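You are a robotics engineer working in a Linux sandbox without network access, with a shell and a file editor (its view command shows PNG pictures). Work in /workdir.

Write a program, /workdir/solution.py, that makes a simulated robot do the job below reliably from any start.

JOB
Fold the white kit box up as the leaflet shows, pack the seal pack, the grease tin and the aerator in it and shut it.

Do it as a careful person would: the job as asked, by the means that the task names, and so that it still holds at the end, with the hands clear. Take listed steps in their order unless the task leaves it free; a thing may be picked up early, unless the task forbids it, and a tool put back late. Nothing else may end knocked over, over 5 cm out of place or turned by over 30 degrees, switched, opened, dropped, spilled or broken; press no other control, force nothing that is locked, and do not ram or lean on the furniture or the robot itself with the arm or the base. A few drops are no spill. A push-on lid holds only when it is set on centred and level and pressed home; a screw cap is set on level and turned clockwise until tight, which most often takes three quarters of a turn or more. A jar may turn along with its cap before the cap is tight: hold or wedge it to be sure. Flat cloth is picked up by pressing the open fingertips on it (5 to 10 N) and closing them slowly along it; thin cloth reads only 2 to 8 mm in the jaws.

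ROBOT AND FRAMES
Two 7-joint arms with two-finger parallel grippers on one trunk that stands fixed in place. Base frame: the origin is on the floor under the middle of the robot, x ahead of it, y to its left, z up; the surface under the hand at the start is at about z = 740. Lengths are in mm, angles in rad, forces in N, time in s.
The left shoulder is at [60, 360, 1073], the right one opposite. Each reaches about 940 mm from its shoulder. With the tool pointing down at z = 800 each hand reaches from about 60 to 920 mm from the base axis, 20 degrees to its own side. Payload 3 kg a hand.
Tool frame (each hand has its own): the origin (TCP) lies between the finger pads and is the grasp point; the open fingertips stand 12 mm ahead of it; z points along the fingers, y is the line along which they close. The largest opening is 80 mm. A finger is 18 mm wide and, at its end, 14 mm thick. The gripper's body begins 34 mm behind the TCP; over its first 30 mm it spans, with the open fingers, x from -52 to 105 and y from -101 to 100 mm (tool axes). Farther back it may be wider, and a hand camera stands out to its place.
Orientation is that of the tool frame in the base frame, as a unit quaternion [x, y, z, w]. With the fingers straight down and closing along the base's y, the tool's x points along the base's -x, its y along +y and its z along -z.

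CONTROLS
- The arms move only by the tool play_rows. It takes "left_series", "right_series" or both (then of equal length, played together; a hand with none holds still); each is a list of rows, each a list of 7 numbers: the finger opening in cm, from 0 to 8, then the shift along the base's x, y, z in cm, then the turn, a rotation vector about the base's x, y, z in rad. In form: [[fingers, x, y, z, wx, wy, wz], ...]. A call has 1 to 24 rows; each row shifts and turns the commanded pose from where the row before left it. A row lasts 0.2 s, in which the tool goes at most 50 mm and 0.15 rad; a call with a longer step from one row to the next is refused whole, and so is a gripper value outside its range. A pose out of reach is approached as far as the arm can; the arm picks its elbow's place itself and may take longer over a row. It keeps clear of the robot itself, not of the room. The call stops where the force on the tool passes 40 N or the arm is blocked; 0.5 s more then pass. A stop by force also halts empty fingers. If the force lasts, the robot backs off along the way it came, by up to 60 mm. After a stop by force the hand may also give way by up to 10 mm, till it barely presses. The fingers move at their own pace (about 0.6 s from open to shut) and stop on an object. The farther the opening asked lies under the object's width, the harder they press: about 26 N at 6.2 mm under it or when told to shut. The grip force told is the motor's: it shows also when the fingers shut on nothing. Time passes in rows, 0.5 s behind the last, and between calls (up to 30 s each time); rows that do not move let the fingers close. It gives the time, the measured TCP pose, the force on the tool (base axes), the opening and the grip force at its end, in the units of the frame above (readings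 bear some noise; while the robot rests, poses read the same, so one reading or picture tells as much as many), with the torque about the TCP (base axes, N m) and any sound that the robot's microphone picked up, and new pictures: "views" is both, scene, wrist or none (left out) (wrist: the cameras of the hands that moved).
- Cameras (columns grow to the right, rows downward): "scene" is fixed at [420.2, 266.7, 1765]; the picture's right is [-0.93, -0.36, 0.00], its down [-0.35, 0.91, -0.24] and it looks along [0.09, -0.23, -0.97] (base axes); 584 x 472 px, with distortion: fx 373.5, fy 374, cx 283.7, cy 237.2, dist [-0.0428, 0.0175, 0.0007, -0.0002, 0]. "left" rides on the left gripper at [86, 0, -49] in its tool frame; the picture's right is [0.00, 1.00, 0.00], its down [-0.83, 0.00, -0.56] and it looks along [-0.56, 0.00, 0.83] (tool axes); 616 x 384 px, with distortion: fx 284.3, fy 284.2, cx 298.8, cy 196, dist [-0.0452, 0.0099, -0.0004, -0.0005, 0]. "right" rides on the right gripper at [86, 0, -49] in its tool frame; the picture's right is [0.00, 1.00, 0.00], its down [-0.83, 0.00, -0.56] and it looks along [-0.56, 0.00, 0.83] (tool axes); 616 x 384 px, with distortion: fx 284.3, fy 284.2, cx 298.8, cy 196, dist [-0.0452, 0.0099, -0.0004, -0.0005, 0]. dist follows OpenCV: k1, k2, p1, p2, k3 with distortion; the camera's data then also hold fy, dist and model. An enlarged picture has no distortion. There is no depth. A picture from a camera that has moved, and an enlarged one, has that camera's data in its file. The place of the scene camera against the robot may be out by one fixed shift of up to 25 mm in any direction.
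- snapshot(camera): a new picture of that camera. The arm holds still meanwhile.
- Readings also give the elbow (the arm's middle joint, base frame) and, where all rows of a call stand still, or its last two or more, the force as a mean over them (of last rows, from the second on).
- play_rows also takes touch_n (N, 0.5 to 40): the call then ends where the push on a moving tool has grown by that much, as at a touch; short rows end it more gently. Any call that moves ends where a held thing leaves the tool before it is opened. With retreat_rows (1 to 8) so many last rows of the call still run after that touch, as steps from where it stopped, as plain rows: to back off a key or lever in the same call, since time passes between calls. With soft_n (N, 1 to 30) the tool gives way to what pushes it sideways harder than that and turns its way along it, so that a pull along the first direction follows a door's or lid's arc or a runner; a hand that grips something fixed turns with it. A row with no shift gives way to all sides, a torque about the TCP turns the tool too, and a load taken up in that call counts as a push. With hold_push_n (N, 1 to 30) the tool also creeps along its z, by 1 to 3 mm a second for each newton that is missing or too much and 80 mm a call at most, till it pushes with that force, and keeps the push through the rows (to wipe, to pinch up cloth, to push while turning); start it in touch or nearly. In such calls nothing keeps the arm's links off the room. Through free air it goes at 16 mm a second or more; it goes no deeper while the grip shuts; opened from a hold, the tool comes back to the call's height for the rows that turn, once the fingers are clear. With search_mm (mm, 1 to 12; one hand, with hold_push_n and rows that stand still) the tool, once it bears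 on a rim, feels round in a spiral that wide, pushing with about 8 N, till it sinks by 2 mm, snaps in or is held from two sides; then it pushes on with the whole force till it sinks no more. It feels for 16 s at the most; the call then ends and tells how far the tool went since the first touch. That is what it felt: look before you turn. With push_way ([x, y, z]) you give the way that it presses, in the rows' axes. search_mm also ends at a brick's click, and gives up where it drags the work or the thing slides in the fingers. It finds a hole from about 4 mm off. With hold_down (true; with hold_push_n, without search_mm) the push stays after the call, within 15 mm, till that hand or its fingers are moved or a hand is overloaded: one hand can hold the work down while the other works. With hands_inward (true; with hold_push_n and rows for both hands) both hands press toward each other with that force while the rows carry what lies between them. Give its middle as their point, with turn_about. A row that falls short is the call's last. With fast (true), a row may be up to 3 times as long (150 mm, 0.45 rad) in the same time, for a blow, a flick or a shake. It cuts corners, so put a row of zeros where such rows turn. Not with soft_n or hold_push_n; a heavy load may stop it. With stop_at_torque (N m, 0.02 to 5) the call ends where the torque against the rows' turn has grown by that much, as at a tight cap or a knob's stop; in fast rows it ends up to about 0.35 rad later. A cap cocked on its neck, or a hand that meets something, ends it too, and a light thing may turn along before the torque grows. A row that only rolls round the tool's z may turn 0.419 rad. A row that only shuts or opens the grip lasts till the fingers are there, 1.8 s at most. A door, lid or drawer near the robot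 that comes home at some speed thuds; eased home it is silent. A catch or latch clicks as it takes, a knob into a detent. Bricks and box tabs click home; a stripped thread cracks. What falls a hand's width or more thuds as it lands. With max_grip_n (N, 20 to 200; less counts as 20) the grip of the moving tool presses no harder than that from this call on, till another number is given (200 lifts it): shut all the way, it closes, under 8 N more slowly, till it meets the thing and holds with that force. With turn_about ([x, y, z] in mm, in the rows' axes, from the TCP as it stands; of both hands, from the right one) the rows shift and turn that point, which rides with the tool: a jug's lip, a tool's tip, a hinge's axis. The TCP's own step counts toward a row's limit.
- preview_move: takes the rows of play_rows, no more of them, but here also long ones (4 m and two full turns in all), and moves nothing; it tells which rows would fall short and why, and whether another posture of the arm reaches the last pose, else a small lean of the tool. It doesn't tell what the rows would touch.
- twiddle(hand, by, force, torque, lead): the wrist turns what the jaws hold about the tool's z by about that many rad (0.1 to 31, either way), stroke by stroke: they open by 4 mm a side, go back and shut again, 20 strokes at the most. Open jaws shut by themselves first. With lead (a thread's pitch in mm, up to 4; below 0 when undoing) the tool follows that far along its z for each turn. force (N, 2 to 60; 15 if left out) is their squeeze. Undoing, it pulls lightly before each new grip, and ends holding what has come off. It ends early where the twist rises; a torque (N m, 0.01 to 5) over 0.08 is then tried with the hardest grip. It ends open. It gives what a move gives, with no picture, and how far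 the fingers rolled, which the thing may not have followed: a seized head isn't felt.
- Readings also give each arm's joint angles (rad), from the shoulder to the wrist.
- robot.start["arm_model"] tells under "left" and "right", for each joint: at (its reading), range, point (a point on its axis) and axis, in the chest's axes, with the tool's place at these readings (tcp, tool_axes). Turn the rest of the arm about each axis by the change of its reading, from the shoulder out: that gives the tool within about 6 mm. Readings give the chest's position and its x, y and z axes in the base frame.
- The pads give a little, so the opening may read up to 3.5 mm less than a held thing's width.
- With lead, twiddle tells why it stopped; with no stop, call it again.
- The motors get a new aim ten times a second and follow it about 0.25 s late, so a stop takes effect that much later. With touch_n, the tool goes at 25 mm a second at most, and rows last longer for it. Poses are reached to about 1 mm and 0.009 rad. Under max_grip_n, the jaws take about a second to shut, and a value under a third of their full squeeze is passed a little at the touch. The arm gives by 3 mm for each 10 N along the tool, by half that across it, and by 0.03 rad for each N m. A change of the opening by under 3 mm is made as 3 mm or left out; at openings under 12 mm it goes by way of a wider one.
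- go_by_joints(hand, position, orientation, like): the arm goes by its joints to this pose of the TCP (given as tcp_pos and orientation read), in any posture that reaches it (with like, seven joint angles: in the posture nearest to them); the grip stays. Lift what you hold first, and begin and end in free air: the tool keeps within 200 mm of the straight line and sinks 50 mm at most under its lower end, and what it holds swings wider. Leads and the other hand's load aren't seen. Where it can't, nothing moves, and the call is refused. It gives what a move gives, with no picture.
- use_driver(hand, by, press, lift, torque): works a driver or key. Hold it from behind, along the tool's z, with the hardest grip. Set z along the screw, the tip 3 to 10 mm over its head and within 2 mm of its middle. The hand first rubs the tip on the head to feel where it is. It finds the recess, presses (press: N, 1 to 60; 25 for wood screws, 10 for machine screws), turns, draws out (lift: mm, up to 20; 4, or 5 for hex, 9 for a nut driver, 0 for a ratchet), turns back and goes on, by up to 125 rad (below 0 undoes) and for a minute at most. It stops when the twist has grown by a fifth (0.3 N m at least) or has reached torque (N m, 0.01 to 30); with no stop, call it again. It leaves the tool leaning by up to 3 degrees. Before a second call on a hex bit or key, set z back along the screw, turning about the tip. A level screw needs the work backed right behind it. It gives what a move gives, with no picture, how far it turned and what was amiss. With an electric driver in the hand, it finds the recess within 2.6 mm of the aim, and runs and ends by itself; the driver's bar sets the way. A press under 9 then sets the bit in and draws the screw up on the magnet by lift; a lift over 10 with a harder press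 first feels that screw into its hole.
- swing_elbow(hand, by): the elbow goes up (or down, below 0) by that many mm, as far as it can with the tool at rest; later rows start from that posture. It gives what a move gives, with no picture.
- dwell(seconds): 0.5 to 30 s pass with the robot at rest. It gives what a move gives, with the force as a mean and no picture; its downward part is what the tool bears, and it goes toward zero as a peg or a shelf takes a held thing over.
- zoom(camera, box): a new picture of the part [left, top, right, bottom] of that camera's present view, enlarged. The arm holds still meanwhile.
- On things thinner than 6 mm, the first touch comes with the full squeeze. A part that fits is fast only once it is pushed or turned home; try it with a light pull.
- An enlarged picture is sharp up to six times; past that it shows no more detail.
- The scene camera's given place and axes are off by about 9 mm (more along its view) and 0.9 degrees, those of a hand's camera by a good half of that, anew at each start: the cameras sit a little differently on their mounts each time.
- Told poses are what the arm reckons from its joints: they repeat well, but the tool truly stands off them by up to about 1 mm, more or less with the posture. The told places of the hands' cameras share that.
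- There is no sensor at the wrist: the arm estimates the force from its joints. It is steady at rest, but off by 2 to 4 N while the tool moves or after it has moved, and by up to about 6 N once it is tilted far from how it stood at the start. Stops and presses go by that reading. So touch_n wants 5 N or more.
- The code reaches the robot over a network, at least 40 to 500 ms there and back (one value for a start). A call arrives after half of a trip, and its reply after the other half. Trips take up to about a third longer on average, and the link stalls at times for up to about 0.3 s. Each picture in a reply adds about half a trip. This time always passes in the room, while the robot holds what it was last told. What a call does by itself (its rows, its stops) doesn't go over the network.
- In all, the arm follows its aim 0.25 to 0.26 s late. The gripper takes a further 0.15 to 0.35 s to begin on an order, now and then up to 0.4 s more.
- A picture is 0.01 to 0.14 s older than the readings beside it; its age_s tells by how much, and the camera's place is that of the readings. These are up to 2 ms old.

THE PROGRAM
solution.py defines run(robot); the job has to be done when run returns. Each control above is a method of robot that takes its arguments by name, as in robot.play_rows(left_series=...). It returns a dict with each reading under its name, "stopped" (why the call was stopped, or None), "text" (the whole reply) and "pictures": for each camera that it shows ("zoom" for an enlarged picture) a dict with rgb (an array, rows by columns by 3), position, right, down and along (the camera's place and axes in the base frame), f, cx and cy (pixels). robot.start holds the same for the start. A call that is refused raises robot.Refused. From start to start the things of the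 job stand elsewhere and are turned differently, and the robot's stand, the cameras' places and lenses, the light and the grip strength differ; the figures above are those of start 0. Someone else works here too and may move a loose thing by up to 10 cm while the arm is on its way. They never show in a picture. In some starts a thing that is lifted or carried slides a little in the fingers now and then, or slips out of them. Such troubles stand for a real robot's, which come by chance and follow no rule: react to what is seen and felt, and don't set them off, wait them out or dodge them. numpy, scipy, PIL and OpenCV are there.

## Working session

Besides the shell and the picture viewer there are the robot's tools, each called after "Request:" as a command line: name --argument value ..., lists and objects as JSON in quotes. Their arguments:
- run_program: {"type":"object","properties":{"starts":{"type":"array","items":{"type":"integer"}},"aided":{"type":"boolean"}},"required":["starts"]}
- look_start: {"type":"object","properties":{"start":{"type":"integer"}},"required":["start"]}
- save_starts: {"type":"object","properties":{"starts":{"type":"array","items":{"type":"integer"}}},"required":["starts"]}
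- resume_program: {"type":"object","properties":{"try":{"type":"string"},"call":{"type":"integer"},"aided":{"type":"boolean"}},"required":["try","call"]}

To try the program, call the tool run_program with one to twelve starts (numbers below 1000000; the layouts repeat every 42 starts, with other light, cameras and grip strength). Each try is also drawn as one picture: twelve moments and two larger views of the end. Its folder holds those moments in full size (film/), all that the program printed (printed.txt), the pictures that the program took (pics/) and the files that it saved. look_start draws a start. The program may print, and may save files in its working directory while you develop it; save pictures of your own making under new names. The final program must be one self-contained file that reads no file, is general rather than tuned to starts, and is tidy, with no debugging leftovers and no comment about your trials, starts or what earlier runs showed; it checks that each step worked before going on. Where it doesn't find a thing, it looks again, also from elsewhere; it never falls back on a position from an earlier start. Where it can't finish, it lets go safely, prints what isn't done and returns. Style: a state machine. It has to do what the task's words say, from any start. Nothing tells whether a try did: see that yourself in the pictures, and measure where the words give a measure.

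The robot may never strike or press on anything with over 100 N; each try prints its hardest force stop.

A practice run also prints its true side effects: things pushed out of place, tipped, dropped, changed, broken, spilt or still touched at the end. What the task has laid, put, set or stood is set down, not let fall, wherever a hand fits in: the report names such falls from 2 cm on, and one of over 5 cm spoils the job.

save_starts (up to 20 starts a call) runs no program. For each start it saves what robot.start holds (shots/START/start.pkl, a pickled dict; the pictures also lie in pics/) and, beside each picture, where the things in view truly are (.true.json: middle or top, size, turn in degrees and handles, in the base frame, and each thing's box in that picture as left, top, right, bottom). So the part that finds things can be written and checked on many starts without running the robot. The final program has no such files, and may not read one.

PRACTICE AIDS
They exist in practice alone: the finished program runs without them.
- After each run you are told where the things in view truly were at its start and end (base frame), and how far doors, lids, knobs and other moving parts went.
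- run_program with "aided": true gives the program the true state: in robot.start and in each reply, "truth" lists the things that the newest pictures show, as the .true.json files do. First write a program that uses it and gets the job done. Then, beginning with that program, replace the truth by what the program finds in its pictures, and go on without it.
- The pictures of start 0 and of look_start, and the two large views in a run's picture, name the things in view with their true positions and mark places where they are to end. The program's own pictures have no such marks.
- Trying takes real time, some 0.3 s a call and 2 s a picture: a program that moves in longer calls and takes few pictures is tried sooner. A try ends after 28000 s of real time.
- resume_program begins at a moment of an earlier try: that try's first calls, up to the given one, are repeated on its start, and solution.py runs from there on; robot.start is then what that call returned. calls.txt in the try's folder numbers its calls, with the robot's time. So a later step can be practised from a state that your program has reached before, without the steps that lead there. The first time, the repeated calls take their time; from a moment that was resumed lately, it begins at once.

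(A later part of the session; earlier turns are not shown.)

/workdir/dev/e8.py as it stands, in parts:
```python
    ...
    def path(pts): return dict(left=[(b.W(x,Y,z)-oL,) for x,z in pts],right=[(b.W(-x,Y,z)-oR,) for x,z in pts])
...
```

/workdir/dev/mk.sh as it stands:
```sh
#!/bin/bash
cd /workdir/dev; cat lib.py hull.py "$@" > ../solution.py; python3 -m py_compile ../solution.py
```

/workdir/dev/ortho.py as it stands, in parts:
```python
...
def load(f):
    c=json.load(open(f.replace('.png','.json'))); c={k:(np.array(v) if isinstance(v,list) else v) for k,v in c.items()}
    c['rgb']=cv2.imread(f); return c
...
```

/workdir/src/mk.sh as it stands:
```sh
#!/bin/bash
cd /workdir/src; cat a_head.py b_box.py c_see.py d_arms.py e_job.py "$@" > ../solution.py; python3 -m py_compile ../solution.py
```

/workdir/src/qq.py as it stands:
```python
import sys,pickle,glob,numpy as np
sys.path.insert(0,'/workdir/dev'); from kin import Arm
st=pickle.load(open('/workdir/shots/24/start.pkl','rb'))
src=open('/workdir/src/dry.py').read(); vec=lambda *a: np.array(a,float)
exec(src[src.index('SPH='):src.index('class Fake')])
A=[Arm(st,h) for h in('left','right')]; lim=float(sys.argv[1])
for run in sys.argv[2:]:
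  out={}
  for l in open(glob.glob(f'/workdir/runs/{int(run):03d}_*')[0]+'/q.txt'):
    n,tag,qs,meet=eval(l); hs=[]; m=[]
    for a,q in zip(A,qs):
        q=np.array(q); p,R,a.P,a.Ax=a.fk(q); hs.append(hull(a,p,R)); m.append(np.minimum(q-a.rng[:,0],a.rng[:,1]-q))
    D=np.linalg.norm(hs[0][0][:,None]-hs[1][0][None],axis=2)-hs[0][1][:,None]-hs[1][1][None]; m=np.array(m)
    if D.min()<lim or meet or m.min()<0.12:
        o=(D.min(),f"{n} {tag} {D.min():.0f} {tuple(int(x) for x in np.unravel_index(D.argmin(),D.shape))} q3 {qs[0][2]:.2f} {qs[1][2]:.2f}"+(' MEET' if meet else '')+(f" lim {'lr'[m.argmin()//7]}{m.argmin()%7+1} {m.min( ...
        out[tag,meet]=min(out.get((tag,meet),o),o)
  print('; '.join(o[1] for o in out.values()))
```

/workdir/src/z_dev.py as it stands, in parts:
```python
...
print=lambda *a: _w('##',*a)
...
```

```bash
cd /workdir && python3 lg.py 1 -s back_wall,wings,flap,tuck_wings,tuck_flap,inspect | cut -c1-170; python3 lg.py 1 | grep -v "^= LOC"; grep SIGHT runs/065*/log.txt; python3 src/qq.py 40 65
```

```text
== 065_start24
>> back_wall at 195 clock 379.1
196 park<hold_tray:678 F[0 0 0] A[2 0 2] box@561,95,742/177/0 pack@784,451,750/52/0 tin@816,340,750/-145/0 aerator@653,-572,749/133/0 wt=81 fw=90 iw=98 lfe=90 rfe=90 ls=8
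= LOCATE x=561.5 y=97.1 yaw=176.9 side+=90.0 side-=90.0 sup 239 0.62 err [-0.4 2.1] 0.1
199 hold_tray<back_wall:1052 F[1 0 2]g40.0 A[1 0 1] rbe=80 lbe=80
201 hold_tray<back_wall:1055 F[0 0 0]g40.0 A[1 -1 1]
202 grip_card<hold_tray:681 F[0 -1 0]g2.8 A[1 -1 1]
203 back_wall:1070 F[0 -1 0]g2.8 A[-1 8 3]
204 back_wall:1072 F[0 1 0]g2.8 A[-1 8 2] box@562,103,779/177/22 lid=-2 bw=-3
205 back_wall:1073 F[1 1 0]g2.8 A[1 9 4]
206 grip_card<back_wall:681 F[1 1 1]g2.8 A[1 9 4]g2.8
207 back_wall:1076 F[-2 3 12]g2.8 A[0 2 0]g2.8 box@561,94,743/177/0 flap=-2 lid=10 bw=14
208 back_wall:1079 F[2 1 13]g2.8 A[-3 1 -2]g2.8 box@565,95,745/177/2 flap=-10 lid=15 rbe=89 bw=87
209 back_wall:1080 F[1 0 13]g2.8 A[-3 1 -2]g2.8
210 back_wall:1081 F[0 1 11]g2.8 A[1 -3 9]g2.8 box@564,95,742/177/1 flap=-7 lid=36 bw=72
211 back_wall:1082 F[-1 1 11]g2.8 A[0 -3 7]g2.8 lid=38 bw=70
212 back_wall:1084 F[0 0 10]g2.8 A[0 -1 2]g2.8 flap=1 lid=31 rbe=88 bw=62
213 back_wall:1085 F[1 1 9]g2.8 A[-3 0 2]g79.8 lid=23 bw=60
214 back_wall:1086 F[1 0 9]g2.8 A[0 2 2]g79.8 lid=19 bw=45
215 draw_back<back_wall:1091 F[0 0 10]g2.8 A[0 3 2]g79.8 lid=17 rbe=86 bw=38
>> wings at 215 clock 428.0
216 measure_lid<wings:1098 F[1 0 8]g2.8 A[-1 1 2]g79.8 lbe=84
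= LOCATE x=561.5 y=97.1 yaw=176.9 side+=90.0 side-=90.0 back=36.1 lid=19.5 sup 111 0.67 err [0.6 2.] 0.1
218 twist_wing<wings:1120 F[-2 0 10]g2.8 A[2 3 2]g79.8
219 twist_wing<wings:1122 F[-2 0 12]g2.8 A[1 4 2]g79.8
220 grip_card<twist_wing:681 F[0 1 8]g2.8 A[1 4 1]g2.3
221 twist_wing<wings:1124 F[-1 1 8]g2.8 A[2 3 3]g2.3 flap=-4 lw=103
222 twist_wing<wings:1125 F[-2 1 9]g2.8 A[2 3 3]g2.3
223 twist_wing<wings:1127 F[-2 1 10]g2.8 A[-1 4 4]g2.3 flap=-1 lw=62
224 twist_wing<wings:1130 F[-1 0 8]g2.8 A[-2 3 3]g24.2 lw=60
225 draw_back<twist_wing:1091 F[-1 1 7]g2.8 A[0 4 0]g24.2
226 measure_lid<wings:1098 F[0 1 7]g2.8 A[-2 2 2]g79.6
= LOCATE x=561.5 y=97.1 yaw=176.9 side+=90.0 side-=90.0 back=35.7 lid=19.0 wing+=62.1 sup 120 0.73 err [0.6 2.] 0.1
228 twist_wing<wings:1120 F[-2 1 9]g2.8 A[1 4 2]g79.6 rs=90
229 twist_wing<wings:1120 F[-1 1 8]g2.8 A[-1 4 1]g79.6
230 twist_wing<wings:1122 F[0 3 7]g2.8 A[-1 3 2]g79.6 box@561,95,742/177/0
231 grip_card<twist_wing:681 F[0 1 6]g2.8 A[-1 4 4]g2.3
232 twist_wing<wings:1124 F[2 3 5]g2.8 A[-2 1 0]g2.3 flap=-6 rw=103
233 twist_wing<wings:1125 F[1 3 6]g2.8 A[-1 0 -2]g2.3
234 twist_wing<wings:1127 F[0 2 6]g2.8 A[0 0 1]g2.3 flap=-1 rw=62
235 twist_wing<wings:1130 F[0 1 6]g2.8 A[-2 3 0]g24.2 rw=60
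236 draw_back<twist_wing:1091 F[-1 1 6]g2.8 A[0 3 0]g24.2
>> flap at 236 clock 489.1
237 measure_lid<flap:1098 F[-1 0 8]g2.8 A[-1 1 1]
= LOCATE x=561.5 y=97.1 yaw=176.9 side+=90.0 side-=90.0 back=36.1 lid=18.5 wing+=63.2 wing-=60.0 sup 109 0.67 err [-0.4 1.1] 0.1
239 flap:1142 F[-1 -1 7]g2.8 A[0 3 3]
240 flap:1144 F[-2 1 8]g2.8 A[1 3 1]
241 grip_card<flap:681 F[0 0 5]g2.8 A[0 3 2]g2.8
242 flap:1146 F[-2 0 9]g2.8 A[-2 -2 6]g2.8 flap=94 lid=18 bw=29
243 flap:1147 F[-3 0 9]g2.8 A[-1 -2 7]g2.8
244 flap:1149 F[-1 0 7]g2.8 A[0 -1 3]g2.8 flap=55 bw=36
245 flap:1152 F[-1 -1 7]g2.8 A[0 -2 2]g29.9
246 draw_back<flap:1091 F[-1 0 8]g2.8 A[-2 -1 2]g29.9 lid=17
247 park<flap:678 F[1 -1 6]g2.8 A[-1 -1 0]
248 flap:1155 F[1 0 1]g29.9 A[-1 -1 0]
249 lift<flap:667 F[0 0 0]g29.9 A[-2 0 0]
>> tuck_wings at 314 clock 634.9
315 park<tuck_wings:678 F[0 0 2]g79.8 A[0 1 1]g79.8
318 locate<tuck_wings:697 F[1 0 0]g79.8 A[-2 0 1]g79.8
= LOCATE x=559.9 y=98.2 yaw=176.8 side+=90.0 side-=90.0 back=46.2 lid=3.6 wing+=63.2 wing-=60.0 flap=55.0 sup 313 0.71 err [0.3 2.2] 0.2
321 tuck_wings:1295 F[-1 0 0]g79.8 A[2 7 1]g79.8
322 tuck_wings:1296 F[0 0 2]g0.0 A[2 7 2]g79.8
324 tuck_wings:1298 F[-1 1 3]g0.0 A[1 7 1]g79.8
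325 tuck_wings:1300 F[-2 0 10]g0.0 A[1 7 2]g79.8
326 tuck_wings:1301 F[-1 -2 12]g0.0 A[1 6 1]g79.8 box@559,100,741/175/0 pack@557,67,753/85/0 tin@597,137,753/-166/0 aerator@521,146,752/144/0 lid=29 lw=50 lbe=89
327 tuck_wings:1301 F[-2 -2 12]g0.0 A[1 8 0]g79.8
328 tuck_wings:1303 F[0 0 0] A[2 5 1]g79.8 rbe=89 bw=88
329 tuck_wings:1307 F[-13 -2 1]g78.7 A[12 7 2] box@561,103,742/176/0 pack@559,70,753/86/0 tin@599,140,753/-165/0 lid=33 lw=97 rw=100 bw=84
330 tuck_wings:1311 F[-12 -2 4]g78.9 A[10 7 0] lid=45 lw=100 rw=105 bw=86
331 tuck_wings:1311 F[-11 0 4]g78.9 A[11 3 1] lid=57
332 tuck_wings:1311 F[-10 -1 2]g78.9 A[10 4 4] box@560,100,741/178/0 lid=69
333 tuck_wings:1313 F[1 0 0] A[0 2 1]g79.8 lw=87 rw=88
>> tuck_flap at 333 clock 676.9
334 park<tuck_flap:678 F[-1 -1 1] A[0 0 3]g79.8 bw=90
= LOCATE x=559.6 y=102.4 yaw=178.1 side+=90.0 side-=90.0 back=86.6 lid=72.2 wing+=88.0 wing-=88.0 flap=175.5 sup 302 0.58 err [0.4 1.4] -0.1
337 tuck_flap:1333 F[0 -1 1] A[-1 3 2]g0.0
338 tuck_flap:1336 F[-1 -1 2] A[0 3 0]g0.0
339 tuck_flap:1337 F[0 -6 4]g50.8 A[0 7 -1]g0.0 flap=105 lid=71 bw=88
340 tuck_flap:1338 F[-1 -5 4]g50.8 A[-1 7 -2]g0.0 flap=108 lid=81
341 tuck_flap:1339 F[-2 0 2]g50.1 A[1 2 -1]g0.0 box@560,106,741/178/0 tin@597,144,753/-163/0 aerator@519,150,752/147/0 flap=93
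342 tuck_flap:1340 F[0 0 5]g50.1 A[1 2 0]g0.0 flap=89 lid=91
343 tuck_flap:1341 F[0 0 4]g50.1 A[1 2 0]g0.0
344 tuck_flap:1342 F[0 0 1]g50.1 A[1 2 0]g0.0
345 tuck_flap:1343 F[0 0 1]g50.1 A[0 4 2]g0.0
>> inspect at 345 clock 708.2
346 park<inspect:678 F[0 0 1] A[2 0 1]g79.6
= LOCATE x=558.8 y=108.6 yaw=178.0 side+=90.0 side-=90.0 back=86.1 lid=91.4 wing+=88.0 wing-=88.0 flap=88.0 sup 327 0.59 err [1.3 2.6] 0.0
## The box is folded, packed and shut.

== 065_start24
## The box is folded, packed and shut.
= SIGHT seal pack 1.0 [783.  451.9] err [-1.   0.9] 0.5
= SIGHT seal pack 0.3 [782.9 451.7] err [-1.1  0.7] 0.7
= SIGHT seal pack 0.9 [783.7 451.7] err [-0.3  0.7] 0.9
= SIGHT seal pack 1.2 [558.4  61.9] err [-0.6 -1.1] 0.2
= SIGHT grease tin 11.9 [814.9 341.5] err [-1.1  1.5] None
= SIGHT grease tin 0.2 [815.  341.3] err [-1.   1.3] None
= SIGHT grease tin 1.4 [815.  342.7] err [-1.   2.7] None
= SIGHT grease tin 2.5 [597.4 133.4] err [-0.6  0.4] None
= SIGHT aerator 4.8 [ 652.7 -572.5] err [-0.3 -0.5] None
= SIGHT aerator 0.2 [ 652.8 -572.7] err [-0.2 -0.7] None
= SIGHT aerator 0.9 [ 652.3 -573.4] err [-0.7 -1.4] None
= SIGHT aerator 1.8 [521.3 141.9] err [0.3 1.9] None
229 twist_wing<wings:1120 227 (22, 0) q3 0.21 -0.52 lim r4 0.09; 329 tuck_wings:1307 38 (12, 12) q3 0.24 -0.39; 331 tuck_wings:1311 34 (12, 12) q3 0.15 -0.42; 337 tuck_flap:1333 31 (1, 24) q3 -0.41 -0.50; 339 tuck_flap:1337 36 (0, 14) q3 0.03 -0.49
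```

```bash
cd /workdir/src && ./mk.sh z_dev.py
```

```text
(no output)
```

Request:
run_program --starts '[17,31,5,0]' --aided true

```text
start 17: the program ran to its end; ended at 417 s after 199 calls; force stops 0; side effects: none; picture: runs/066_start17/film.png
truly, at the start (base frame, mm): white kit box middle [654.0, 20.0, 741.0], turned -17.0 degrees; seal pack middle [480.0, 241.0, 750.0], turned -156.0 degrees; white kit box inside top [654.0, 21.0, 743.0], turned -17.0 degrees; grease tin middle [569.0, 372.0, 750.0], turned -121.0 degrees; aerator middle [608.0, -270.0, 749.0], turned 168.0 degrees; white kit box left lid wing middle [623.0, 280.0, 741.0], turned to 0.0 degrees (shut 90.0, open 0.0); white kit box lid middle [723.0, 245.0, 741.0], turned to 0.0 degrees (shut 90.0, open 0.0); white kit box left back ear middle [579.0, 168.0, 741.0], turned to 0.0 degrees (shut 90.0, open 0.0); white kit box lid flap middle [756.0, 352.0, 741.0], turned to 0.0 degrees (shut 90.0, open 0.0); white kit box inner wall middle [603.0, -148.0, 741.0], turned to 0.0 degrees (shut 90.0, open 0.0); white kit box back wall middle [689.0, 135.0, 741.0], turned to -0.0 degrees (shut 90.0, open 0.0); white kit box wall top middle [610.0, -122.0, 741.0], turned to -0.0 degrees (shut 90.0, open 0.0); white kit box left front ear middle [508.0, -64.0, 741.0], turned to -0.0 degrees (shut 90.0, open 0.0); white kit box front wall middle [619.0, -96.0, 741.0], turned to -0.0 degrees (shut 90.0, open 0.0); white kit box right lid wing middle [825.0, 217.0, 741.0], turned to 0.0 degrees (shut 90.0, open 0.0); white kit box left side middle [543.0, 54.0, 741.0], turned to 0.0 degrees (shut 90.0, open 0.0)
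truly, at the end (base frame, mm): white kit box middle [564.0, -86.0, 742.0], turned -1.0 degrees; seal pack middle [473.0, 424.0, 750.0], turned -156.0 degrees; white kit box inside top [564.0, -84.0, 743.0], turned -1.0 degrees; grease tin middle [569.0, 372.0, 750.0], turned -121.0 degrees; aerator middle [605.0, -425.0, 749.0], turned 169.0 degrees; white kit box inner wall middle [562.0, -192.0, 801.0], turned to 31.6 degrees (shut 90.0, open 0.0); white kit box wall top middle [561.0, -211.0, 783.0], turned to 55.4 degrees (shut 90.0, open 0.0); white kit box lid flap middle [570.0, 262.0, 742.0], turned to 0.1 degrees (shut 90.0, open 0.0); white kit box front wall middle [562.0, -197.0, 760.0], turned to 51.6 degrees (shut 90.0, open 0.0); white kit box left front ear middle [496.0, -182.0, 769.0], turned to 81.9 degrees (shut 90.0, open 0.0); white kit box right front ear middle [627.0, -184.0, 769.0], turned to 82.2 degrees (shut 90.0, open 0.0); white kit box left lid wing middle [462.0, 156.0, 742.0], turned to 0.1 degrees (shut 90.0, open 0.0); white kit box lid middle [568.0, 151.0, 741.0], turned to 0.0 degrees (shut 90.0, open 0.0); white kit box right lid wing middle [674.0, 152.0, 742.0], turned to 0.1 degrees (shut 90.0, open 0.0); white kit box left side middle [469.0, -84.0, 765.0], turned to 83.1 degrees (shut 90.0, open 0.0); white kit box right side middle [658.0, -87.0, 766.0], turned to 83.4 degrees (shut 90.0, open 0.0)
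truly, parts that move: white kit box left lid wing turns from 90 (shut) to 0 (open) degrees: 0 at the start, 0 to 0.1 on the way, 0.1 at the end; white kit box lid turns from 90 (shut) to 0 (open) degrees: 0 at the start, 0 to 5.2 on the way, 0 at the end; white kit box left back ear turns from 90 (shut) to 0 (open) degrees: 0 at the start, -8.7 to 135.7 on the way, 79.9 at the end; white kit box lid flap turns from 90 (shut) to 0 (open) degrees: 0 at the start, 0 to 0.1 on the way, 0.1 at the end; white kit box inner wall turns from 90 (shut) to 0 (open) degrees: 0 at the start, 0 to 59 on the way, 31.6 at the end; white kit box back wall turns from 90 (shut) to 0 (open) degrees: -0 at the start, -3 to 0.8 on the way, -0 at the end; white kit box wall top turns from 90 (shut) to 0 (open) degrees: -0 at the start, -0 to 96.9 on the way, 55.4 at the end; white kit box left front ear turns from 90 (shut) to 0 (open) degrees: -0 at the start, -8.4 to 134.7 on the way, 81.9 at the end

start 31: the program ran to its end; ended at 610 s after 344 calls; force stops 0; side effects: none; picture: runs/066_start31/film.png
truly, at the start (base frame, mm): white kit box middle [724.0, 116.0, 741.0], turned 175.0 degrees; seal pack middle [753.0, 425.0, 750.0], turned 172.0 degrees; white kit box inside top [723.0, 114.0, 743.0], turned 175.0 degrees; grease tin middle [630.0, 357.0, 750.0], turned 29.0 degrees; aerator middle [703.0, -307.0, 749.0], turned 177.0 degrees; white kit box right front ear middle [619.0, 248.0, 741.0], turned to -0.0 degrees (shut 90.0, open 0.0); white kit box right lid wing middle [597.0, -113.0, 741.0], turned to 0.0 degrees (shut 90.0, open 0.0); white kit box lid middle [702.0, -120.0, 741.0], turned to 0.0 degrees (shut 90.0, open 0.0);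 white kit box lid flap middle [693.0, -230.0, 741.0], turned to 0.0 degrees (shut 90.0, open 0.0); white kit box right back ear middle [598.0, 6.0, 741.0], turned to 0.0 degrees (shut 90.0, open 0.0); white kit box right side middle [608.0, 126.0, 741.0], turned to 0.0 degrees (shut 90.0, open 0.0); white kit box inner wall middle [739.0, 290.0, 741.0], turned to 0.0 degrees (shut 90.0, open 0.0); white kit box wall top middle [737.0, 263.0, 741.0], turned to -0.0 degrees (shut 90.0, open 0.0); white kit box front wall middle [734.0, 236.0, 741.0], turned to -0.0 degrees (shut 90.0, open 0.0); white kit box back wall middle [713.0, -5.0, 741.0], turned to -0.0 degrees (shut 90.0, open 0.0); white kit box left lid wing middle [808.0, -132.0, 741.0], turned to 0.0 degrees (shut 90.0, open 0.0)
truly, at the end (base frame, mm): seal pack middle [743.0, 377.0, 750.0], turned 173.0 degrees; grease tin middle [629.0, 437.0, 750.0], turned 29.0 degrees; aerator middle [702.0, -348.0, 749.0], turned 178.0 degrees; white kit box lid flap middle [566.0, -184.0, 915.0], turned to 53.2 degrees (shut 90.0, open 0.0); white kit box wall top middle [592.0, 172.0, 790.0], turned to 81.4 degrees (shut 90.0, open 0.0); white kit box lid middle [570.0, -124.0, 830.0], turned to 17.5 degrees (shut 90.0, open 0.0); white kit box right lid wing middle [475.0, -107.0, 844.0], turned to 59.5 degrees (shut 90.0, open 0.0); white kit box inner wall middle [591.0, 168.0, 767.0], turned to 97.7 degrees (shut 90.0, open 0.0); white kit box right side middle [494.0, 85.0, 766.0], turned to 91.6 degrees (shut 90.0, open 0.0); white kit box left side middle [677.0, 72.0, 766.0], turned to 88.6 degrees (shut 90.0, open 0.0)
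truly, parts that move: white kit box right front ear turns from 90 (shut) to 0 (open) degrees: -0 at the start, -19.2 to 134.6 on the way, 89.6 at the end; white kit box right lid wing turns from 90 (shut) to 0 (open) degrees: 0 at the start, -1.1 to 102.6 on the way, 59.5 at the end; white kit box lid turns from 90 (shut) to 0 (open) degrees: 0 at the start, -1.7 to 41.8 on the way, 17.5 at the end; white kit box lid flap turns from 90 (shut) to 0 (open) degrees: 0 at the start, -18.8 to 93.3 on the way, 53.2 at the end; white kit box right back ear turns from 90 (shut) to 0 (open) degrees: 0 at the start, -19.6 to 135.9 on the way, 87.4 at the end; white kit box right side turns from 90 (shut) to 0 (open) degrees: 0 at the start, -1.3 to 144.5 on the way, 91.6 at the end; white kit box inner wall turns from 90 (shut) to 0 (open) degrees: 0 at the start, -0.1 to 109.3 on the way, 97.7 at the end; white kit box wall top turns from 90 (shut) to 0 (open) degrees: -0 at the start, -0.1 to 97.3 on the way, 81.4 at the end

start 5: the program ran to its end; ended at 581 s after 317 calls; force stops 0; side effects: none; picture: runs/066_start5/film.png
truly, at the start (base frame, mm): white kit box middle [707.0, 248.0, 741.0], turned 156.0 degrees; seal pack middle [592.0, 487.0, 750.0], turned 100.0 degrees; white kit box inside top [706.0, 247.0, 743.0], turned 156.0 degrees; grease tin middle [681.0, 508.0, 750.0], turned -30.0 degrees; aerator middle [820.0, -92.0, 749.0], turned 62.0 degrees; white kit box lid middle [609.0, 33.0, 741.0], turned to 0.0 degrees (shut 90.0, open 0.0); white kit box left lid wing middle [704.0, -14.0, 741.0], turned to 0.0 degrees (shut 90.0, open 0.0); white kit box lid flap middle [564.0, -68.0, 741.0], turned to 0.0 degrees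 (shut 90.0, open 0.0); white kit box back wall middle [657.0, 138.0, 741.0], turned to -0.0 degrees (shut 90.0, open 0.0); white kit box right lid wing middle [512.0, 73.0, 741.0], turned to 0.0 degrees (shut 90.0, open 0.0); white kit box left back ear middle [762.0, 91.0, 741.0], turned to 0.0 degrees (shut 90.0, open 0.0); white kit box right back ear middle [552.0, 186.0, 741.0], turned to 0.0 degrees (shut 90.0, open 0.0); white kit box right front ear middle [652.0, 407.0, 741.0], turned to -0.0 degrees (shut 90.0, open 0.0); white kit box right side middle [601.0, 296.0, 741.0], turned to 0.0 degrees (shut 90.0, open 0.0); white kit box left side middle [812.0, 200.0, 741.0], turned to 0.0 degrees (shut 90.0, open 0.0); white kit box front wall middle [757.0, 358.0, 741.0], turned to -0.0 degrees (shut 90.0, open 0.0)
truly, at the end (base frame, mm): white kit box middle [563.0, 66.0, 742.0], turned -168.0 degrees; seal pack middle [592.0, 487.0, 750.0], turned 100.0 degrees; white kit box inside top [563.0, 64.0, 743.0], turned -168.0 degrees; grease tin middle [681.0, 508.0, 750.0], turned -30.0 degrees; aerator middle [789.0, -349.0, 749.0], turned 60.0 degrees; white kit box back wall middle [587.0, -53.0, 742.0], turned to 0.0 degrees (shut 90.0, open 0.0); white kit box lid middle [611.0, -166.0, 741.0], turned to 0.0 degrees (shut 90.0, open 0.0); white kit box left back ear middle [681.0, -33.0, 765.0], turned to -0.9 degrees (shut 90.0, open 0.0); white kit box right back ear middle [492.0, -71.0, 765.0], turned to -10.9 degrees (shut 90.0, open 0.0); white kit box left lid wing middle [715.0, -148.0, 742.0], turned to 0.1 degrees (shut 90.0, open 0.0); white kit box right lid wing middle [508.0, -190.0, 742.0], turned to 0.0 degrees (shut 90.0, open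 0.0); white kit box left side middle [656.0, 85.0, 766.0], turned to 82.1 degrees (shut 90.0, open 0.0); white kit box right side middle [472.0, 47.0, 766.0], turned to 87.3 degrees (shut 90.0, open 0.0); white kit box left front ear middle [632.0, 205.0, 765.0], turned to -0.9 degrees (shut 90.0, open 0.0); white kit box lid flap middle [633.0, -275.0, 742.0], turned to 0.1 degrees (shut 90.0, open 0.0); white kit box inner wall middle [528.0, 237.0, 742.0], turned to 0.2 degrees (shut 90.0, open 0.0)
truly, parts that move: white kit box lid turns from 90 (shut) to 0 (open) degrees: 0 at the start, 0 to 4.2 on the way, 0 at the end; white kit box left lid wing turns from 90 (shut) to 0 (open) degrees: 0 at the start, 0 to 0.1 on the way, 0.1 at the end; white kit box lid flap turns from 90 (shut) to 0 (open) degrees: 0 at the start, 0 to 0.1 on the way, 0.1 at the end; white kit box back wall turns from 90 (shut) to 0 (open) degrees: -0 at the start, -1.1 to -0 on the way, 0 at the end; white kit box right lid wing turns from 90 (shut) to 0 (open) degrees: 0 at the start, 0 to 0 on the way, 0 at the end; white kit box left back ear turns from 90 (shut) to 0 (open) degrees: 0 at the start, -8.1 to 0 on the way, -0.9 at the end; white kit box right back ear turns from 90 (shut) to 0 (open) degrees: 0 at the start, -24.5 to 0 on the way, -10.9 at the end; white kit box right front ear turns from 90 (shut) to 0 (open) degrees: -0 at the start, -24 to -0 on the way, -10.2 at the end

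start 0: the program ran to its end; ended at 505 s after 273 calls; force stops 0; side effects: none; picture: runs/066_start0/film.png
truly, at the start (base frame, mm): white kit box middle [692.0, -15.0, 741.0], turned 173.0 degrees; seal pack middle [565.0, 465.0, 750.0], turned 175.0 degrees; white kit box inside top [692.0, -17.0, 743.0], turned 173.0 degrees; grease tin middle [727.0, 253.0, 750.0], turned 86.0 degrees; aerator middle [536.0, -171.0, 749.0], turned -81.0 degrees; white kit box back wall middle [677.0, -135.0, 741.0], turned to -0.0 degrees (shut 90.0, open 0.0); white kit box lid middle [662.0, -250.0, 741.0], turned to 0.0 degrees (shut 90.0, open 0.0); white kit box right back ear middle [562.0, -120.0, 741.0], turned to 0.0 degrees (shut 90.0, open 0.0); white kit box right lid wing middle [557.0, -239.0, 741.0], turned to 0.0 degrees (shut 90.0, open 0.0); white kit box left back ear middle [791.0, -149.0, 741.0], turned to 0.0 degrees (shut 90.0, open 0.0); white kit box left lid wing middle [767.0, -266.0, 741.0], turned to 0.0 degrees (shut 90.0, open 0.0); white kit box lid flap middle [648.0, -360.0, 741.0], turned to 0.0 degrees (shut 90.0, open 0.0); white kit box right side middle [578.0, -1.0, 741.0], turned to 0.0 degrees (shut 90.0, open 0.0); white kit box left side middle [807.0, -30.0, 741.0], turned to 0.0 degrees (shut 90.0, open 0.0); white kit box right front ear middle [593.0, 121.0, 741.0], turned to -0.0 degrees (shut 90.0, open 0.0); white kit box inner wall middle [715.0, 158.0, 741.0], turned to 0.0 degrees (shut 90.0, open 0.0)
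truly, at the end (base frame, mm): white kit box middle [572.0, 81.0, 742.0], turned 178.0 degrees; seal pack middle [565.0, 465.0, 750.0], turned 175.0 degrees; white kit box inside top [571.0, 80.0, 743.0], turned 178.0 degrees; grease tin middle [725.0, 437.0, 750.0], turned 86.0 degrees; aerator middle [513.0, -351.0, 749.0], turned -81.0 degrees; white kit box inner wall middle [576.0, 188.0, 801.0], turned to 31.2 degrees (shut 90.0, open 0.0); white kit box wall top middle [576.0, 207.0, 782.0], turned to 55.7 degrees (shut 90.0, open 0.0); white kit box lid flap middle [558.0, -266.0, 742.0], turned to 0.1 degrees (shut 90.0, open 0.0); white kit box right front ear middle [510.0, 181.0, 769.0], turned to 82.1 degrees (shut 90.0, open 0.0); white kit box front wall middle [576.0, 193.0, 760.0], turned to 51.5 degrees (shut 90.0, open 0.0); white kit box left front ear middle [641.0, 176.0, 769.0], turned to 81.6 degrees (shut 90.0, open 0.0); white kit box lid middle [562.0, -155.0, 741.0], turned to 0.0 degrees (shut 90.0, open 0.0); white kit box right lid wing middle [457.0, -154.0, 742.0], turned to 0.0 degrees (shut 90.0, open 0.0); white kit box left lid wing middle [668.0, -162.0, 742.0], turned to 0.1 degrees (shut 90.0, open 0.0); white kit box right side middle [477.0, 85.0, 766.0], turned to 83.4 degrees (shut 90.0, open 0.0); white kit box left side middle [666.0, 78.0, 765.0], turned to 82.8 degrees (shut 90.0, open 0.0)
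truly, parts that move: white kit box back wall turns from 90 (shut) to 0 (open) degrees: -0 at the start, -2.8 to 0.8 on the way, -0 at the end; white kit box lid turns from 90 (shut) to 0 (open) degrees: 0 at the start, 0 to 4.2 on the way, 0 at the end; white kit box right back ear turns from 90 (shut) to 0 (open) degrees: 0 at the start, -10.1 to 135.3 on the way, 79.7 at the end; white kit box right lid wing turns from 90 (shut) to 0 (open) degrees: 0 at the start, 0 to 0 on the way, 0 at the end; white kit box left back ear turns from 90 (shut) to 0 (open) degrees: 0 at the start, -7.7 to 135.6 on the way, 79.9 at the end; white kit box left lid wing turns from 90 (shut) to 0 (open) degrees: 0 at the start, 0 to 0.1 on the way, 0.1 at the end; white kit box lid flap turns from 90 (shut) to 0 (open) degrees: 0 at the start, 0 to 0.1 on the way, 0.1 at the end; white kit box right side turns from 90 (shut) to 0 (open) degrees: 0 at the start, -0.1 to 140.7 on the way, 83.4 at the end
```

```bash
cd /workdir && python3 lg.py 4 -b
```

```text
== 066_start31
= SURVEY x=722.9 y=115.6 yaw=174.5 err [1. -0.5] 0.5 edge 460.0 depth 952.0 target 568.0 {'l': ([-1.7, -3.2, 6.3, -0.1, -0.1, 0.2]), 'r': ([2.9, -2.2, -2.4, -0.6, -0.3, 0.8])} [(([753.3, 421.8]), -8), (([629.6, 354.3]), None), (([700.9, -307.]), None)]
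334 pick<pack:1218 F[-1 3 2] A[2 1 0]g79.8
= SIGHT seal pack 0.2 [766.2 456.] err [0.2 -1.] 0.9
336 pick<pack:1218 F[-1 3 -1] A[1 0 0]g79.8 pack@749,397,750/172/0
337 sight<pick:1191 F[-1 3 -1] A[1 0 0]g79.8 pack@745,385,750/173/0
= SIGHT seal pack 68.0 [745.8 391.1] err [0.8 6.1] -0.4
## pack: the seal pack has been moved
## Not done: pack, tuck_wings, tuck_flap, inspect
== 066_start0
= SURVEY x=692.1 y=-15.0 yaw=172.3 err [-0.1 -0.] 0.7 edge 464.0 depth 908.0 target 572.0 {'l': ([3. , 4.1, -2.6, -0. , -0.1, -0.1]), 'r': ([1.6, -3. , -8.6, -0.1, -0.1, 0.6])} [(([566.1, 463.3]), 175), (([725. , 250.2]), None), (([534.9, -171.]), None)]
262 roll_inner_wall<front_wall:1033 F[-2 -7 0]g48.8 A[1 5 4]g2.7 rfe=103 wt=41 iw=13 lfe=97
263 roll_inner_wall<front_wall:1033 F[-3 -7 6]g49.1 A[0 6 6]g2.7 rfe=106 wt=61 iw=23 lfe=100 ls=84
264 roll_inner_wall<front_wall:1033 F[-2 -1 3]g49.9 A[1 4 3]g2.7 rfe=90 wt=85 iw=32 lfe=94 ls=89
265 roll_inner_wall<front_wall:1033 F[1 -2 3]g26.9 A[1 4 4]g2.7 wt=97 iw=54 lfe=90
266 roll_inner_wall<front_wall:1036 F[-1 -1 0]g25.0 A[1 2 1]g2.7 iw=58 STOP stopped in row 1 (left hand): the held thing left the tool; the commanded pose is now the measured one
## front_wall: stopped in row 1 (left hand): the held thing left the tool; the commanded pose is now the measured one
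## Not done: front_wall, back_wall, wings, flap, pack, tuck_wings, tuck_flap, inspect
== 066_start17
= SURVEY x=653.2 y=18.1 yaw=342.8 err [0.2 2.1] 0.2 edge 396.0 depth 804.0 target 555 {'l': ([-0.4, 2.2, -2.2, -0.4, -0.7, 0.6]), 'r': ([-2.3, -1.6, 8.1, -0. , -0.8, 0.])} [(([479.3, 239.1]), 18), (([568. , 368.9]), None), (([605.7, -268.]), None)]
188 roll_inner_wall<front_wall:1033 F[0 -8 2]g49.3 A[-2 6 7]g3.1 wt=42 lfe=101 rfe=97
189 roll_inner_wall<front_wall:1033 F[0 -6 5]g49.6 A[0 6 4]g3.1 iw=25 wt=60 lfe=106 rfe=99 rs=84
190 roll_inner_wall<front_wall:1033 F[-1 -1 4]g50.0 A[-1 3 5]g3.1 iw=41 wt=78 lfe=90 rfe=94 rs=88
191 roll_inner_wall<front_wall:1033 F[-1 -1 5]g29.2 A[1 3 4]g3.1 iw=52 wt=97 fw=88 rfe=90 rs=90
192 roll_inner_wall<front_wall:1036 F[-1 -1 0]g25.2 A[0 2 0]g2.7 iw=59 STOP stopped in row 1 (right hand): the held thing left the tool; the commanded pose is now the measured one
## front_wall: stopped in row 1 (right hand): the held thing left the tool; the commanded pose is now the measured one
## Not done: front_wall, back_wall, wings, flap, pack, tuck_wings, tuck_flap, inspect
== 066_start5
= SURVEY x=706.8 y=249.2 yaw=155.8 err [0.7 1.] 0.2 edge 516.0 depth 928.0 target 624.0 {'l': ([1.8, 2.6, -1.4, -0.1, -0.3, -0.2]), 'r': ([-3.1, 0.9, 2.3, -0.2, -0.3, -0.7])} [(([590.5, 486.6]), 98), (([677.1, 503.4]), None), (([818.6, -91.7]), None)]
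21 pick<clear:1229 F[0 0 0] A[0 2 1]g48.0 !right hand out of reach, approached as far as the arm can: row 2 (row 2: the arm is stretched; short by 13.0 mm and 0.0 rad)
24 pick<clear:1230 F[-1 0 0] A[0 1 0]g48.0 !right hand out of reach, approached as far as the arm can: row 1 (row 1: the arm is stretched; short by 5.0 mm and 0.0 rad)
26 pick<clear:1230 F[0 -1 1] A[0 1 0]g48.0 !right hand out of reach, approached as far as the arm can: row 2 (row 2: the arm is stretched; short by 4.0 mm and 0.0 rad)
107 break_crease<<genexpr>:895 F[0 -1 0] A[3 -1 29]g79.9 !left hand out of reach, approached as far as the arm can: row 7 (row 7: the arm would meet the other arm; short by 3.0 mm and 0.0 rad)
108 break_crease<<genexpr>:895 F[0 -1 1] A[3 -2 29]g79.9 !left hand out of reach, approached as far as the arm can: row 1
## Not done: sides, ears, front_wall, back_wall, wings, flap, pack, tuck_wings, tuck_flap, inspect
```

```bash
cd /workdir; sed 's/  */ /g;s/\[ /[/g;s/ \]/]/g;s/<<genexpr>//;s/g80.0//g;s/-0 /0 /g' runs/066_start5/log.txt | awk '/^>> sides/{n++} n>=1 && n<=2' | cut -c1-150 | head -75; grep -E "^>>|= LOC" runs/066_start5/log.txt | cut -c1-110 | tail -22
```

```text
>> sides at 74 clock 116.9
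75 park<sides:678 F[0 0 1] A[0 0 0] 
= LOCATE x=626.6 y=84.6 yaw=178.1 side+=0.1 side-=0.0 sup 262 0.58 err [0.4 0.6] -0.1
78 hold_down<sides:849 F[-1 0 0] A[-1 1 0] 
80 hold_down<sides:851 F[-1 1 0] A[0 2 -1] 
81 hold_down<sides:852 F[-1 0 -1] A[-6 3 22] 
82 press_with<hold_down:691 F[-1 0 -0] A[-4 2 23] 
83 press_with<hold_down:691 F[-1 0 -1] A[-2 0 26] 
84 press_with<sides:691 F[-1 0 -1] A[-4 1 27] 
85 press_with<sides:691 F[-1 0 -1] A[-4 1 27] 
86 break_crease:892 F[0 -1 0] A[-7 2 29] 
87 break_crease:895 F[-2 -1 6]g79.7 A[-7 1 28] 
88 break_crease:898 F[16 0 3]g80.1 A[-9 2 29] box@625,84,742/178/0 
89 break_crease:900 F[15 0 -2]g80.1 A[-9 1 28] ls=10 
90 break_crease:900 F[15 -1 -2]g80.1 A[-9 1 28] box@623,84,748/179/2 lid=4 ls=18 
91 break_crease:900 F[10 -3 2] A[-9 1 28] box@623,84,742/179/0 lid=0 ls=47 
92 break_crease:907 F[10 -3 3] A[-9 1 28] 
93 break_crease:908 F[-2 -1 1] A[-9 1 29] ls=23 
94 fold_over<sides:916 F[-1 -1 0] A[-9 1 28] 
95 fold_over<sides:918 F[0 -1 -1] A[-9 1 29] 
96 fold_over<sides:920 F[4 -1 11] A[-8 0 27] ls=137 lfe=-2 lbe=-2 
97 fold_over<sides:923 F[2 -1 9] A[-8 0 27] ls=140 lfe=-8 lbe=-8 
98 fold_over<sides:924 F[0 0 -1] A[-8 1 28] ls=83 lfe=-1 lbe=-1 
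99 press_with<sides:691 F[0 0 -1] A[2 -3 24] 
100 press_with<sides:691 F[0 0 -1] A[3 -2 28] 
101 break_crease:892 F[0 -1 1] A[3 -2 28]g79.9 
102 break_crease:895 F[0 -2 -1] A[3 -1 28]g79.9 
103 break_crease:898 F[0 -2 -1] A[3 -1 29]g79.9 
104 break_crease:900 F[-1 -1 -1] A[3 -1 29]g79.9 
105 break_crease:908 F[1 -1 1] A[3 -1 28]g79.9 
106 break_crease:892 F[0 -1 0] A[3 -1 29]g79.9 
107 break_crease:895 F[0 -1 0] A[3 -1 29]g79.9 !left hand out of reach, approached as far as the arm can: row 7 (row 7: the arm would meet the other a
108 break_crease:895 F[0 -1 1] A[3 -2 29]g79.9 !left hand out of reach, approached as far as the arm can: row 1
109 break_crease:895 F[-1 -2 -0] A[5 0 29]g79.9 
110 break_crease:895 F[-2 -1 3]g79.8 A[5 0 30]g79.9 
111 break_crease:898 F[-21 -5 8] A[9 2 27]g79.7 box@628,82,742/178/0 
112 break_crease:900 F[-17 -6 -1]g80.1 A[9 3 28]g79.7 rs=8 
113 break_crease:900 F[-19 -5 -1]g80.1 A[10 3 27]g79.6 box@630,82,751/178/3 rs=13 lid=4 
114 break_crease:900 F[-15 -6 8]g80.1 A[9 3 27]g79.6 box@630,82,742/178/0 rs=46 lid=0 
115 break_crease:907 F[-15 -6 8]g80.1 A[10 3 27]g79.6 
116 break_crease:908 F[0 -2 1] A[8 3 28]g79.6 rs=23 
117 fold_over<sides:916 F[-1 0 1] A[9 3 28]g79.6 
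118 fold_over<sides:918 F[-1 -1 -0] A[8 3 28]g79.6 
119 fold_over<sides:920 F[-8 0 13] A[9 3 27]g79.6 rbe=-3 rs=138 rfe=-3 
120 fold_over<sides:923 F[-4 1 10] A[9 3 28]g79.6 rbe=-12 rs=142 rfe=-12 
121 fold_over<sides:924 F[0 0 -1] A[8 4 28]g79.6 rbe=-1 rs=84 rfe=-1 
122 let_up<sides:856 F[0 0 0] A[8 4 29]g79.6 
123 park<let_up:678 F[-1 0 -1] A[7 4 29]g79.6 
124 lift<let_up:667 F[-1 1 1] A[-1 2 -0] box@625,82,742/178/0 
>> sides at 124 clock 227.9
125 park<sides:678 F[-1 0 2] A[-1 1 -1] 
= LOCATE x=625.4 y=82.9 yaw=177.6 side+=82.6 side-=67.9 sup 262 0.60 err [-0.4 0.9] 0.4
128 hold_down<sides:849 F[-1 0 0] A[-1 1 1] 
130 hold_down<sides:851 F[0 -1 1] A[-1 1 1] 
131 hold_down<sides:852 F[0 -1 0] A[-9 4 24]g79.8 
132 press_with<hold_down:691 F[0 -1 1] A[-4 1 24]g79.8 
133 press_with<hold_down:691 F[0 -1 0] A[-1 0 25]g79.8 
134 press_with<sides:691 F[0 -1 1] A[3 -1 26]g79.8 
135 press_with<sides:691 F[0 -1 0] A[2 1 29]g79.8 
136 fold_over<sides:916 F[-1 -1 -0] A[2 1 29]g79.8 
137 fold_over<sides:918 F[0 -1 4] A[2 1 29]g79.8 rs=85 
138 fold_over<sides:920 F[-15 -2 13]g80.1 A[3 1 28]g79.8 rbe=-6 rs=140 rfe=-6 
139 fold_over<sides:923 F[-8 -1 8] A[3 1 28]g79.9 rbe=-22 rs=146 rfe=-22 
140 fold_over<sides:924 F[-1 -1 0] A[2 1 29]g79.9 rbe=-9 rs=87 rfe=-9 
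141 let_up<sides:856 F[0 -1 -0] A[6 -2 28]g79.9 
142 park<let_up:678 F[0 0 1] A[2 2 29]g79.9 
143 lift<let_up:667 F[-1 1 1] A[0 3 -1] 
>> place at 62 clock 102.3
= LOCATE x=628.7 y=85.2 yaw=177.4 sup 283 0.59 err [0.3 1.2] -0.4
>> place at 71 clock 114.7
= LOCATE x=626.7 y=84.7 yaw=178.1 sup 277 0.59 err [0.3 0.7] -0.1
>> sides at 74 clock 116.9
= LOCATE x=626.6 y=84.6 yaw=178.1 side+=0.1 side-=0.0 sup 262 0.58 err [0.4 0.6] -0.1
>> sides at 124 clock 227.9
= LOCATE x=625.4 y=82.9 yaw=177.6 side+=82.6 side-=67.9 sup 262 0.60 err [-0.4  0.9] 0.4
>> sides at 143 clock 268.8
= LOCATE x=623.1 y=82.8 yaw=177.4 side+=82.5 side-=40.0 sup 239 0.57 err [-0.1  0.8] -0.4
>> sides at 162 clock 309.4
= LOCATE x=621.2 y=82.7 yaw=177.3 side+=82.6 side-=43.3 sup 240 0.56 err [-0.1  1.7] -0.3
>> sides at 181 clock 350.6
= LOCATE x=619.5 y=81.9 yaw=177.2 side+=82.6 side-=0.0 sup 240 0.55 err [-0.5  0.9] -0.2
>> sides at 210 clock 396.5
= LOCATE x=617.4 y=80.6 yaw=177.1 side+=82.5 side-=0.0 sup 238 0.54 err [-0.3  1.6] -0.1
>> sides at 240 clock 445.8
= LOCATE x=614.7 y=79.5 yaw=176.8 side+=82.6 side-=0.0 sup 255 0.56 err [0.3 0.5] 0.2
>> sides at 269 clock 491.0
= LOCATE x=613.4 y=79.0 yaw=176.6 side+=82.5 side-=56.9 sup 256 0.57 err [-0.3  1. ] 0.4
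>> sides at 288 clock 533.8
= LOCATE x=611.4 y=78.0 yaw=176.5 side+=82.6 side-=0.0 sup 236 0.54 err [-0.3  1.1] -0.5
```

```bash
cd /workdir && cat > /tmp/tcp.py <<'E'
import sys,pickle,glob,numpy as np
sys.path.insert(0,'/workdir/dev'); from kin import Arm
st=pickle.load(open('/workdir/shots/24/start.pkl','rb')); A=[Arm(st,h) for h in('left','right')]
for l in open(glob.glob('/workdir/runs/'+sys.argv[1]+'*')[0]+'/q.txt'):
    n,tag,qs,meet=eval(l)
    if int(sys.argv[2])<=n<=int(sys.argv[3]): print(n,tag[-12:],[np.round(a.fk(np.array(q))[0]).tolist() for a,q in zip(A,qs)],np.round(qs[0],2))
E
python3 /tmp/tcp.py 066_start5 98 111; ls runs/066_start5/pics/*.png | sed -n '20,50p' | xargs -n1 basename | tr '\n' ' '
```

```text
98 er<sides:924 [[688.0, 56.0, 828.0], [622.0, -81.0, 757.0]] [-2.   -1.12  2.11  1.55  1.36  1.23 -1.89]
99 th<sides:691 [[689.0, 57.0, 827.0], [621.0, -81.0, 757.0]] [-2.   -1.12  2.11  1.55  1.36  1.23 -1.89]
100 th<sides:691 [[689.0, 57.0, 827.0], [621.0, -81.0, 757.0]] [-2.   -1.12  2.11  1.55  1.36  1.23 -1.89]
101 genexpr>:892 [[517.0, 8.0, 768.0], [621.0, -81.0, 757.0]] [-1.26 -1.57  1.8   2.11  2.    1.41 -1.89]
102 genexpr>:895 [[520.0, 7.0, 757.0], [621.0, -81.0, 757.0]] [-1.24 -1.72  1.76  2.11  2.12  1.52 -1.85]
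103 genexpr>:898 [[520.0, 8.0, 757.0], [621.0, -81.0, 757.0]] [-1.24 -1.72  1.77  2.11  2.12  1.52 -1.85]
104 genexpr>:900 [[521.0, 8.0, 770.0], [621.0, -81.0, 757.0]] [-1.25 -1.65  1.77  2.11  2.05  1.48 -1.87]
105 genexpr>:908 [[505.0, 8.0, 773.0], [622.0, -81.0, 758.0]] [-1.23 -1.54  1.81  2.15  2.    1.4  -1.9 ]
106 genexpr>:892 [[504.0, 7.0, 773.0], [621.0, -81.0, 757.0]] [-1.23 -1.54  1.81  2.15  2.    1.4  -1.9 ]
107 genexpr>:895 [[518.0, 8.0, 757.0], [622.0, -81.0, 758.0]] [-1.24 -1.71  1.77  2.11  2.11  1.51 -1.86]
110 genexpr>:895 [[519.0, 8.0, 755.0], [622.0, -80.0, 758.0]] [-1.26 -1.65  1.8   2.1   2.07  1.46 -1.88]
111 genexpr>:898 [[527.0, 7.0, 754.0], [624.0, -82.0, 758.0]] [-1.33 -1.5   1.86  2.06  1.96  1.34 -1.94]
061_right.png 069_left.png 070_right.png 073_right.png 080_left.png 081_right.png 084_right.png 091_left.png 092_right.png 094_left.png 095_right.png 098_left.png 155_left.png 156_right.png 158_left.png 177_left.png 178_right.png 180_left.png 198_left.png 199_right.png 201_left.png 219_left.png 220_right.png 222_left.png 250_left.png 252_right.png 254_left.png 283_left.png 284_right.png 286_left.png 313_left.png 
```

```bash
cd /workdir && python3 /tmp/tcp.py 066_start5 1 86 | awk 'NR%3==1' | sed 's/\[\[.*\]\]//' | head -24; cat > solution.py <<'E'
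def run(robot):
    print(robot.start['text'][:1500])
E
```

```text
1 survey:730  [-0.08 -0.31  0.25  2.2   0.1   1.44  0.13]
10 s<survey:757  [-0.31  0.36  0.48  1.81 -0.2   1.01 -2.54]
15 k<clear:1218  [-0.47 -0.23  0.42  2.42  0.12  0.94 -1.7 ]
21 k<clear:1229  [-0.47 -0.23  0.42  2.42  0.12  0.94 -1.7 ]
26 k<clear:1230  [-1.44 -0.81  1.25  2.36  0.82  1.24 -2.23]
30 y<clear:1245  [-1.52 -0.98  1.26  2.34  0.94  1.36 -2.32]
33 y<clear:1250  [-1.52 -0.97  1.26  2.34  0.94  1.36 -2.32]
38 place:828  [-2.17 -1.1   2.01  1.66  1.09  1.14 -2.46]
42 place:834  [-1.82 -1.16  2.12  1.86  1.26  0.96 -1.91]
45 rk<place:678  [-1.74 -0.87  1.71  2.05  0.97  1.17 -2.04]
51 place:831  [-1.94 -1.17  2.14  1.77  1.22  0.97 -2.08]
54 rk<place:678  [-1.75 -0.85  1.73  2.05  0.95  1.15 -2.03]
60 place:831  [-1.87 -1.15  2.15  1.81  1.22  0.96 -1.94]
63 rk<place:678  [-1.75 -0.83  1.73  2.05  0.93  1.14 -2.02]
69 place:831  [-1.86 -1.13  2.16  1.83  1.21  0.93 -1.92]
72 rk<place:678  [-1.75 -0.83  1.73  2.05  0.94  1.14 -2.02]
80 wn<sides:851  [-1.78 -0.83  1.76  2.01  0.92  1.14 -2.04]
83 old_down:691  [-1.78 -0.83  1.76  2.01  0.92  1.14 -2.04]
86 genexpr>:892  [-2.21 -1.29  2.29  1.14  1.3   1.17 -1.71]
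```

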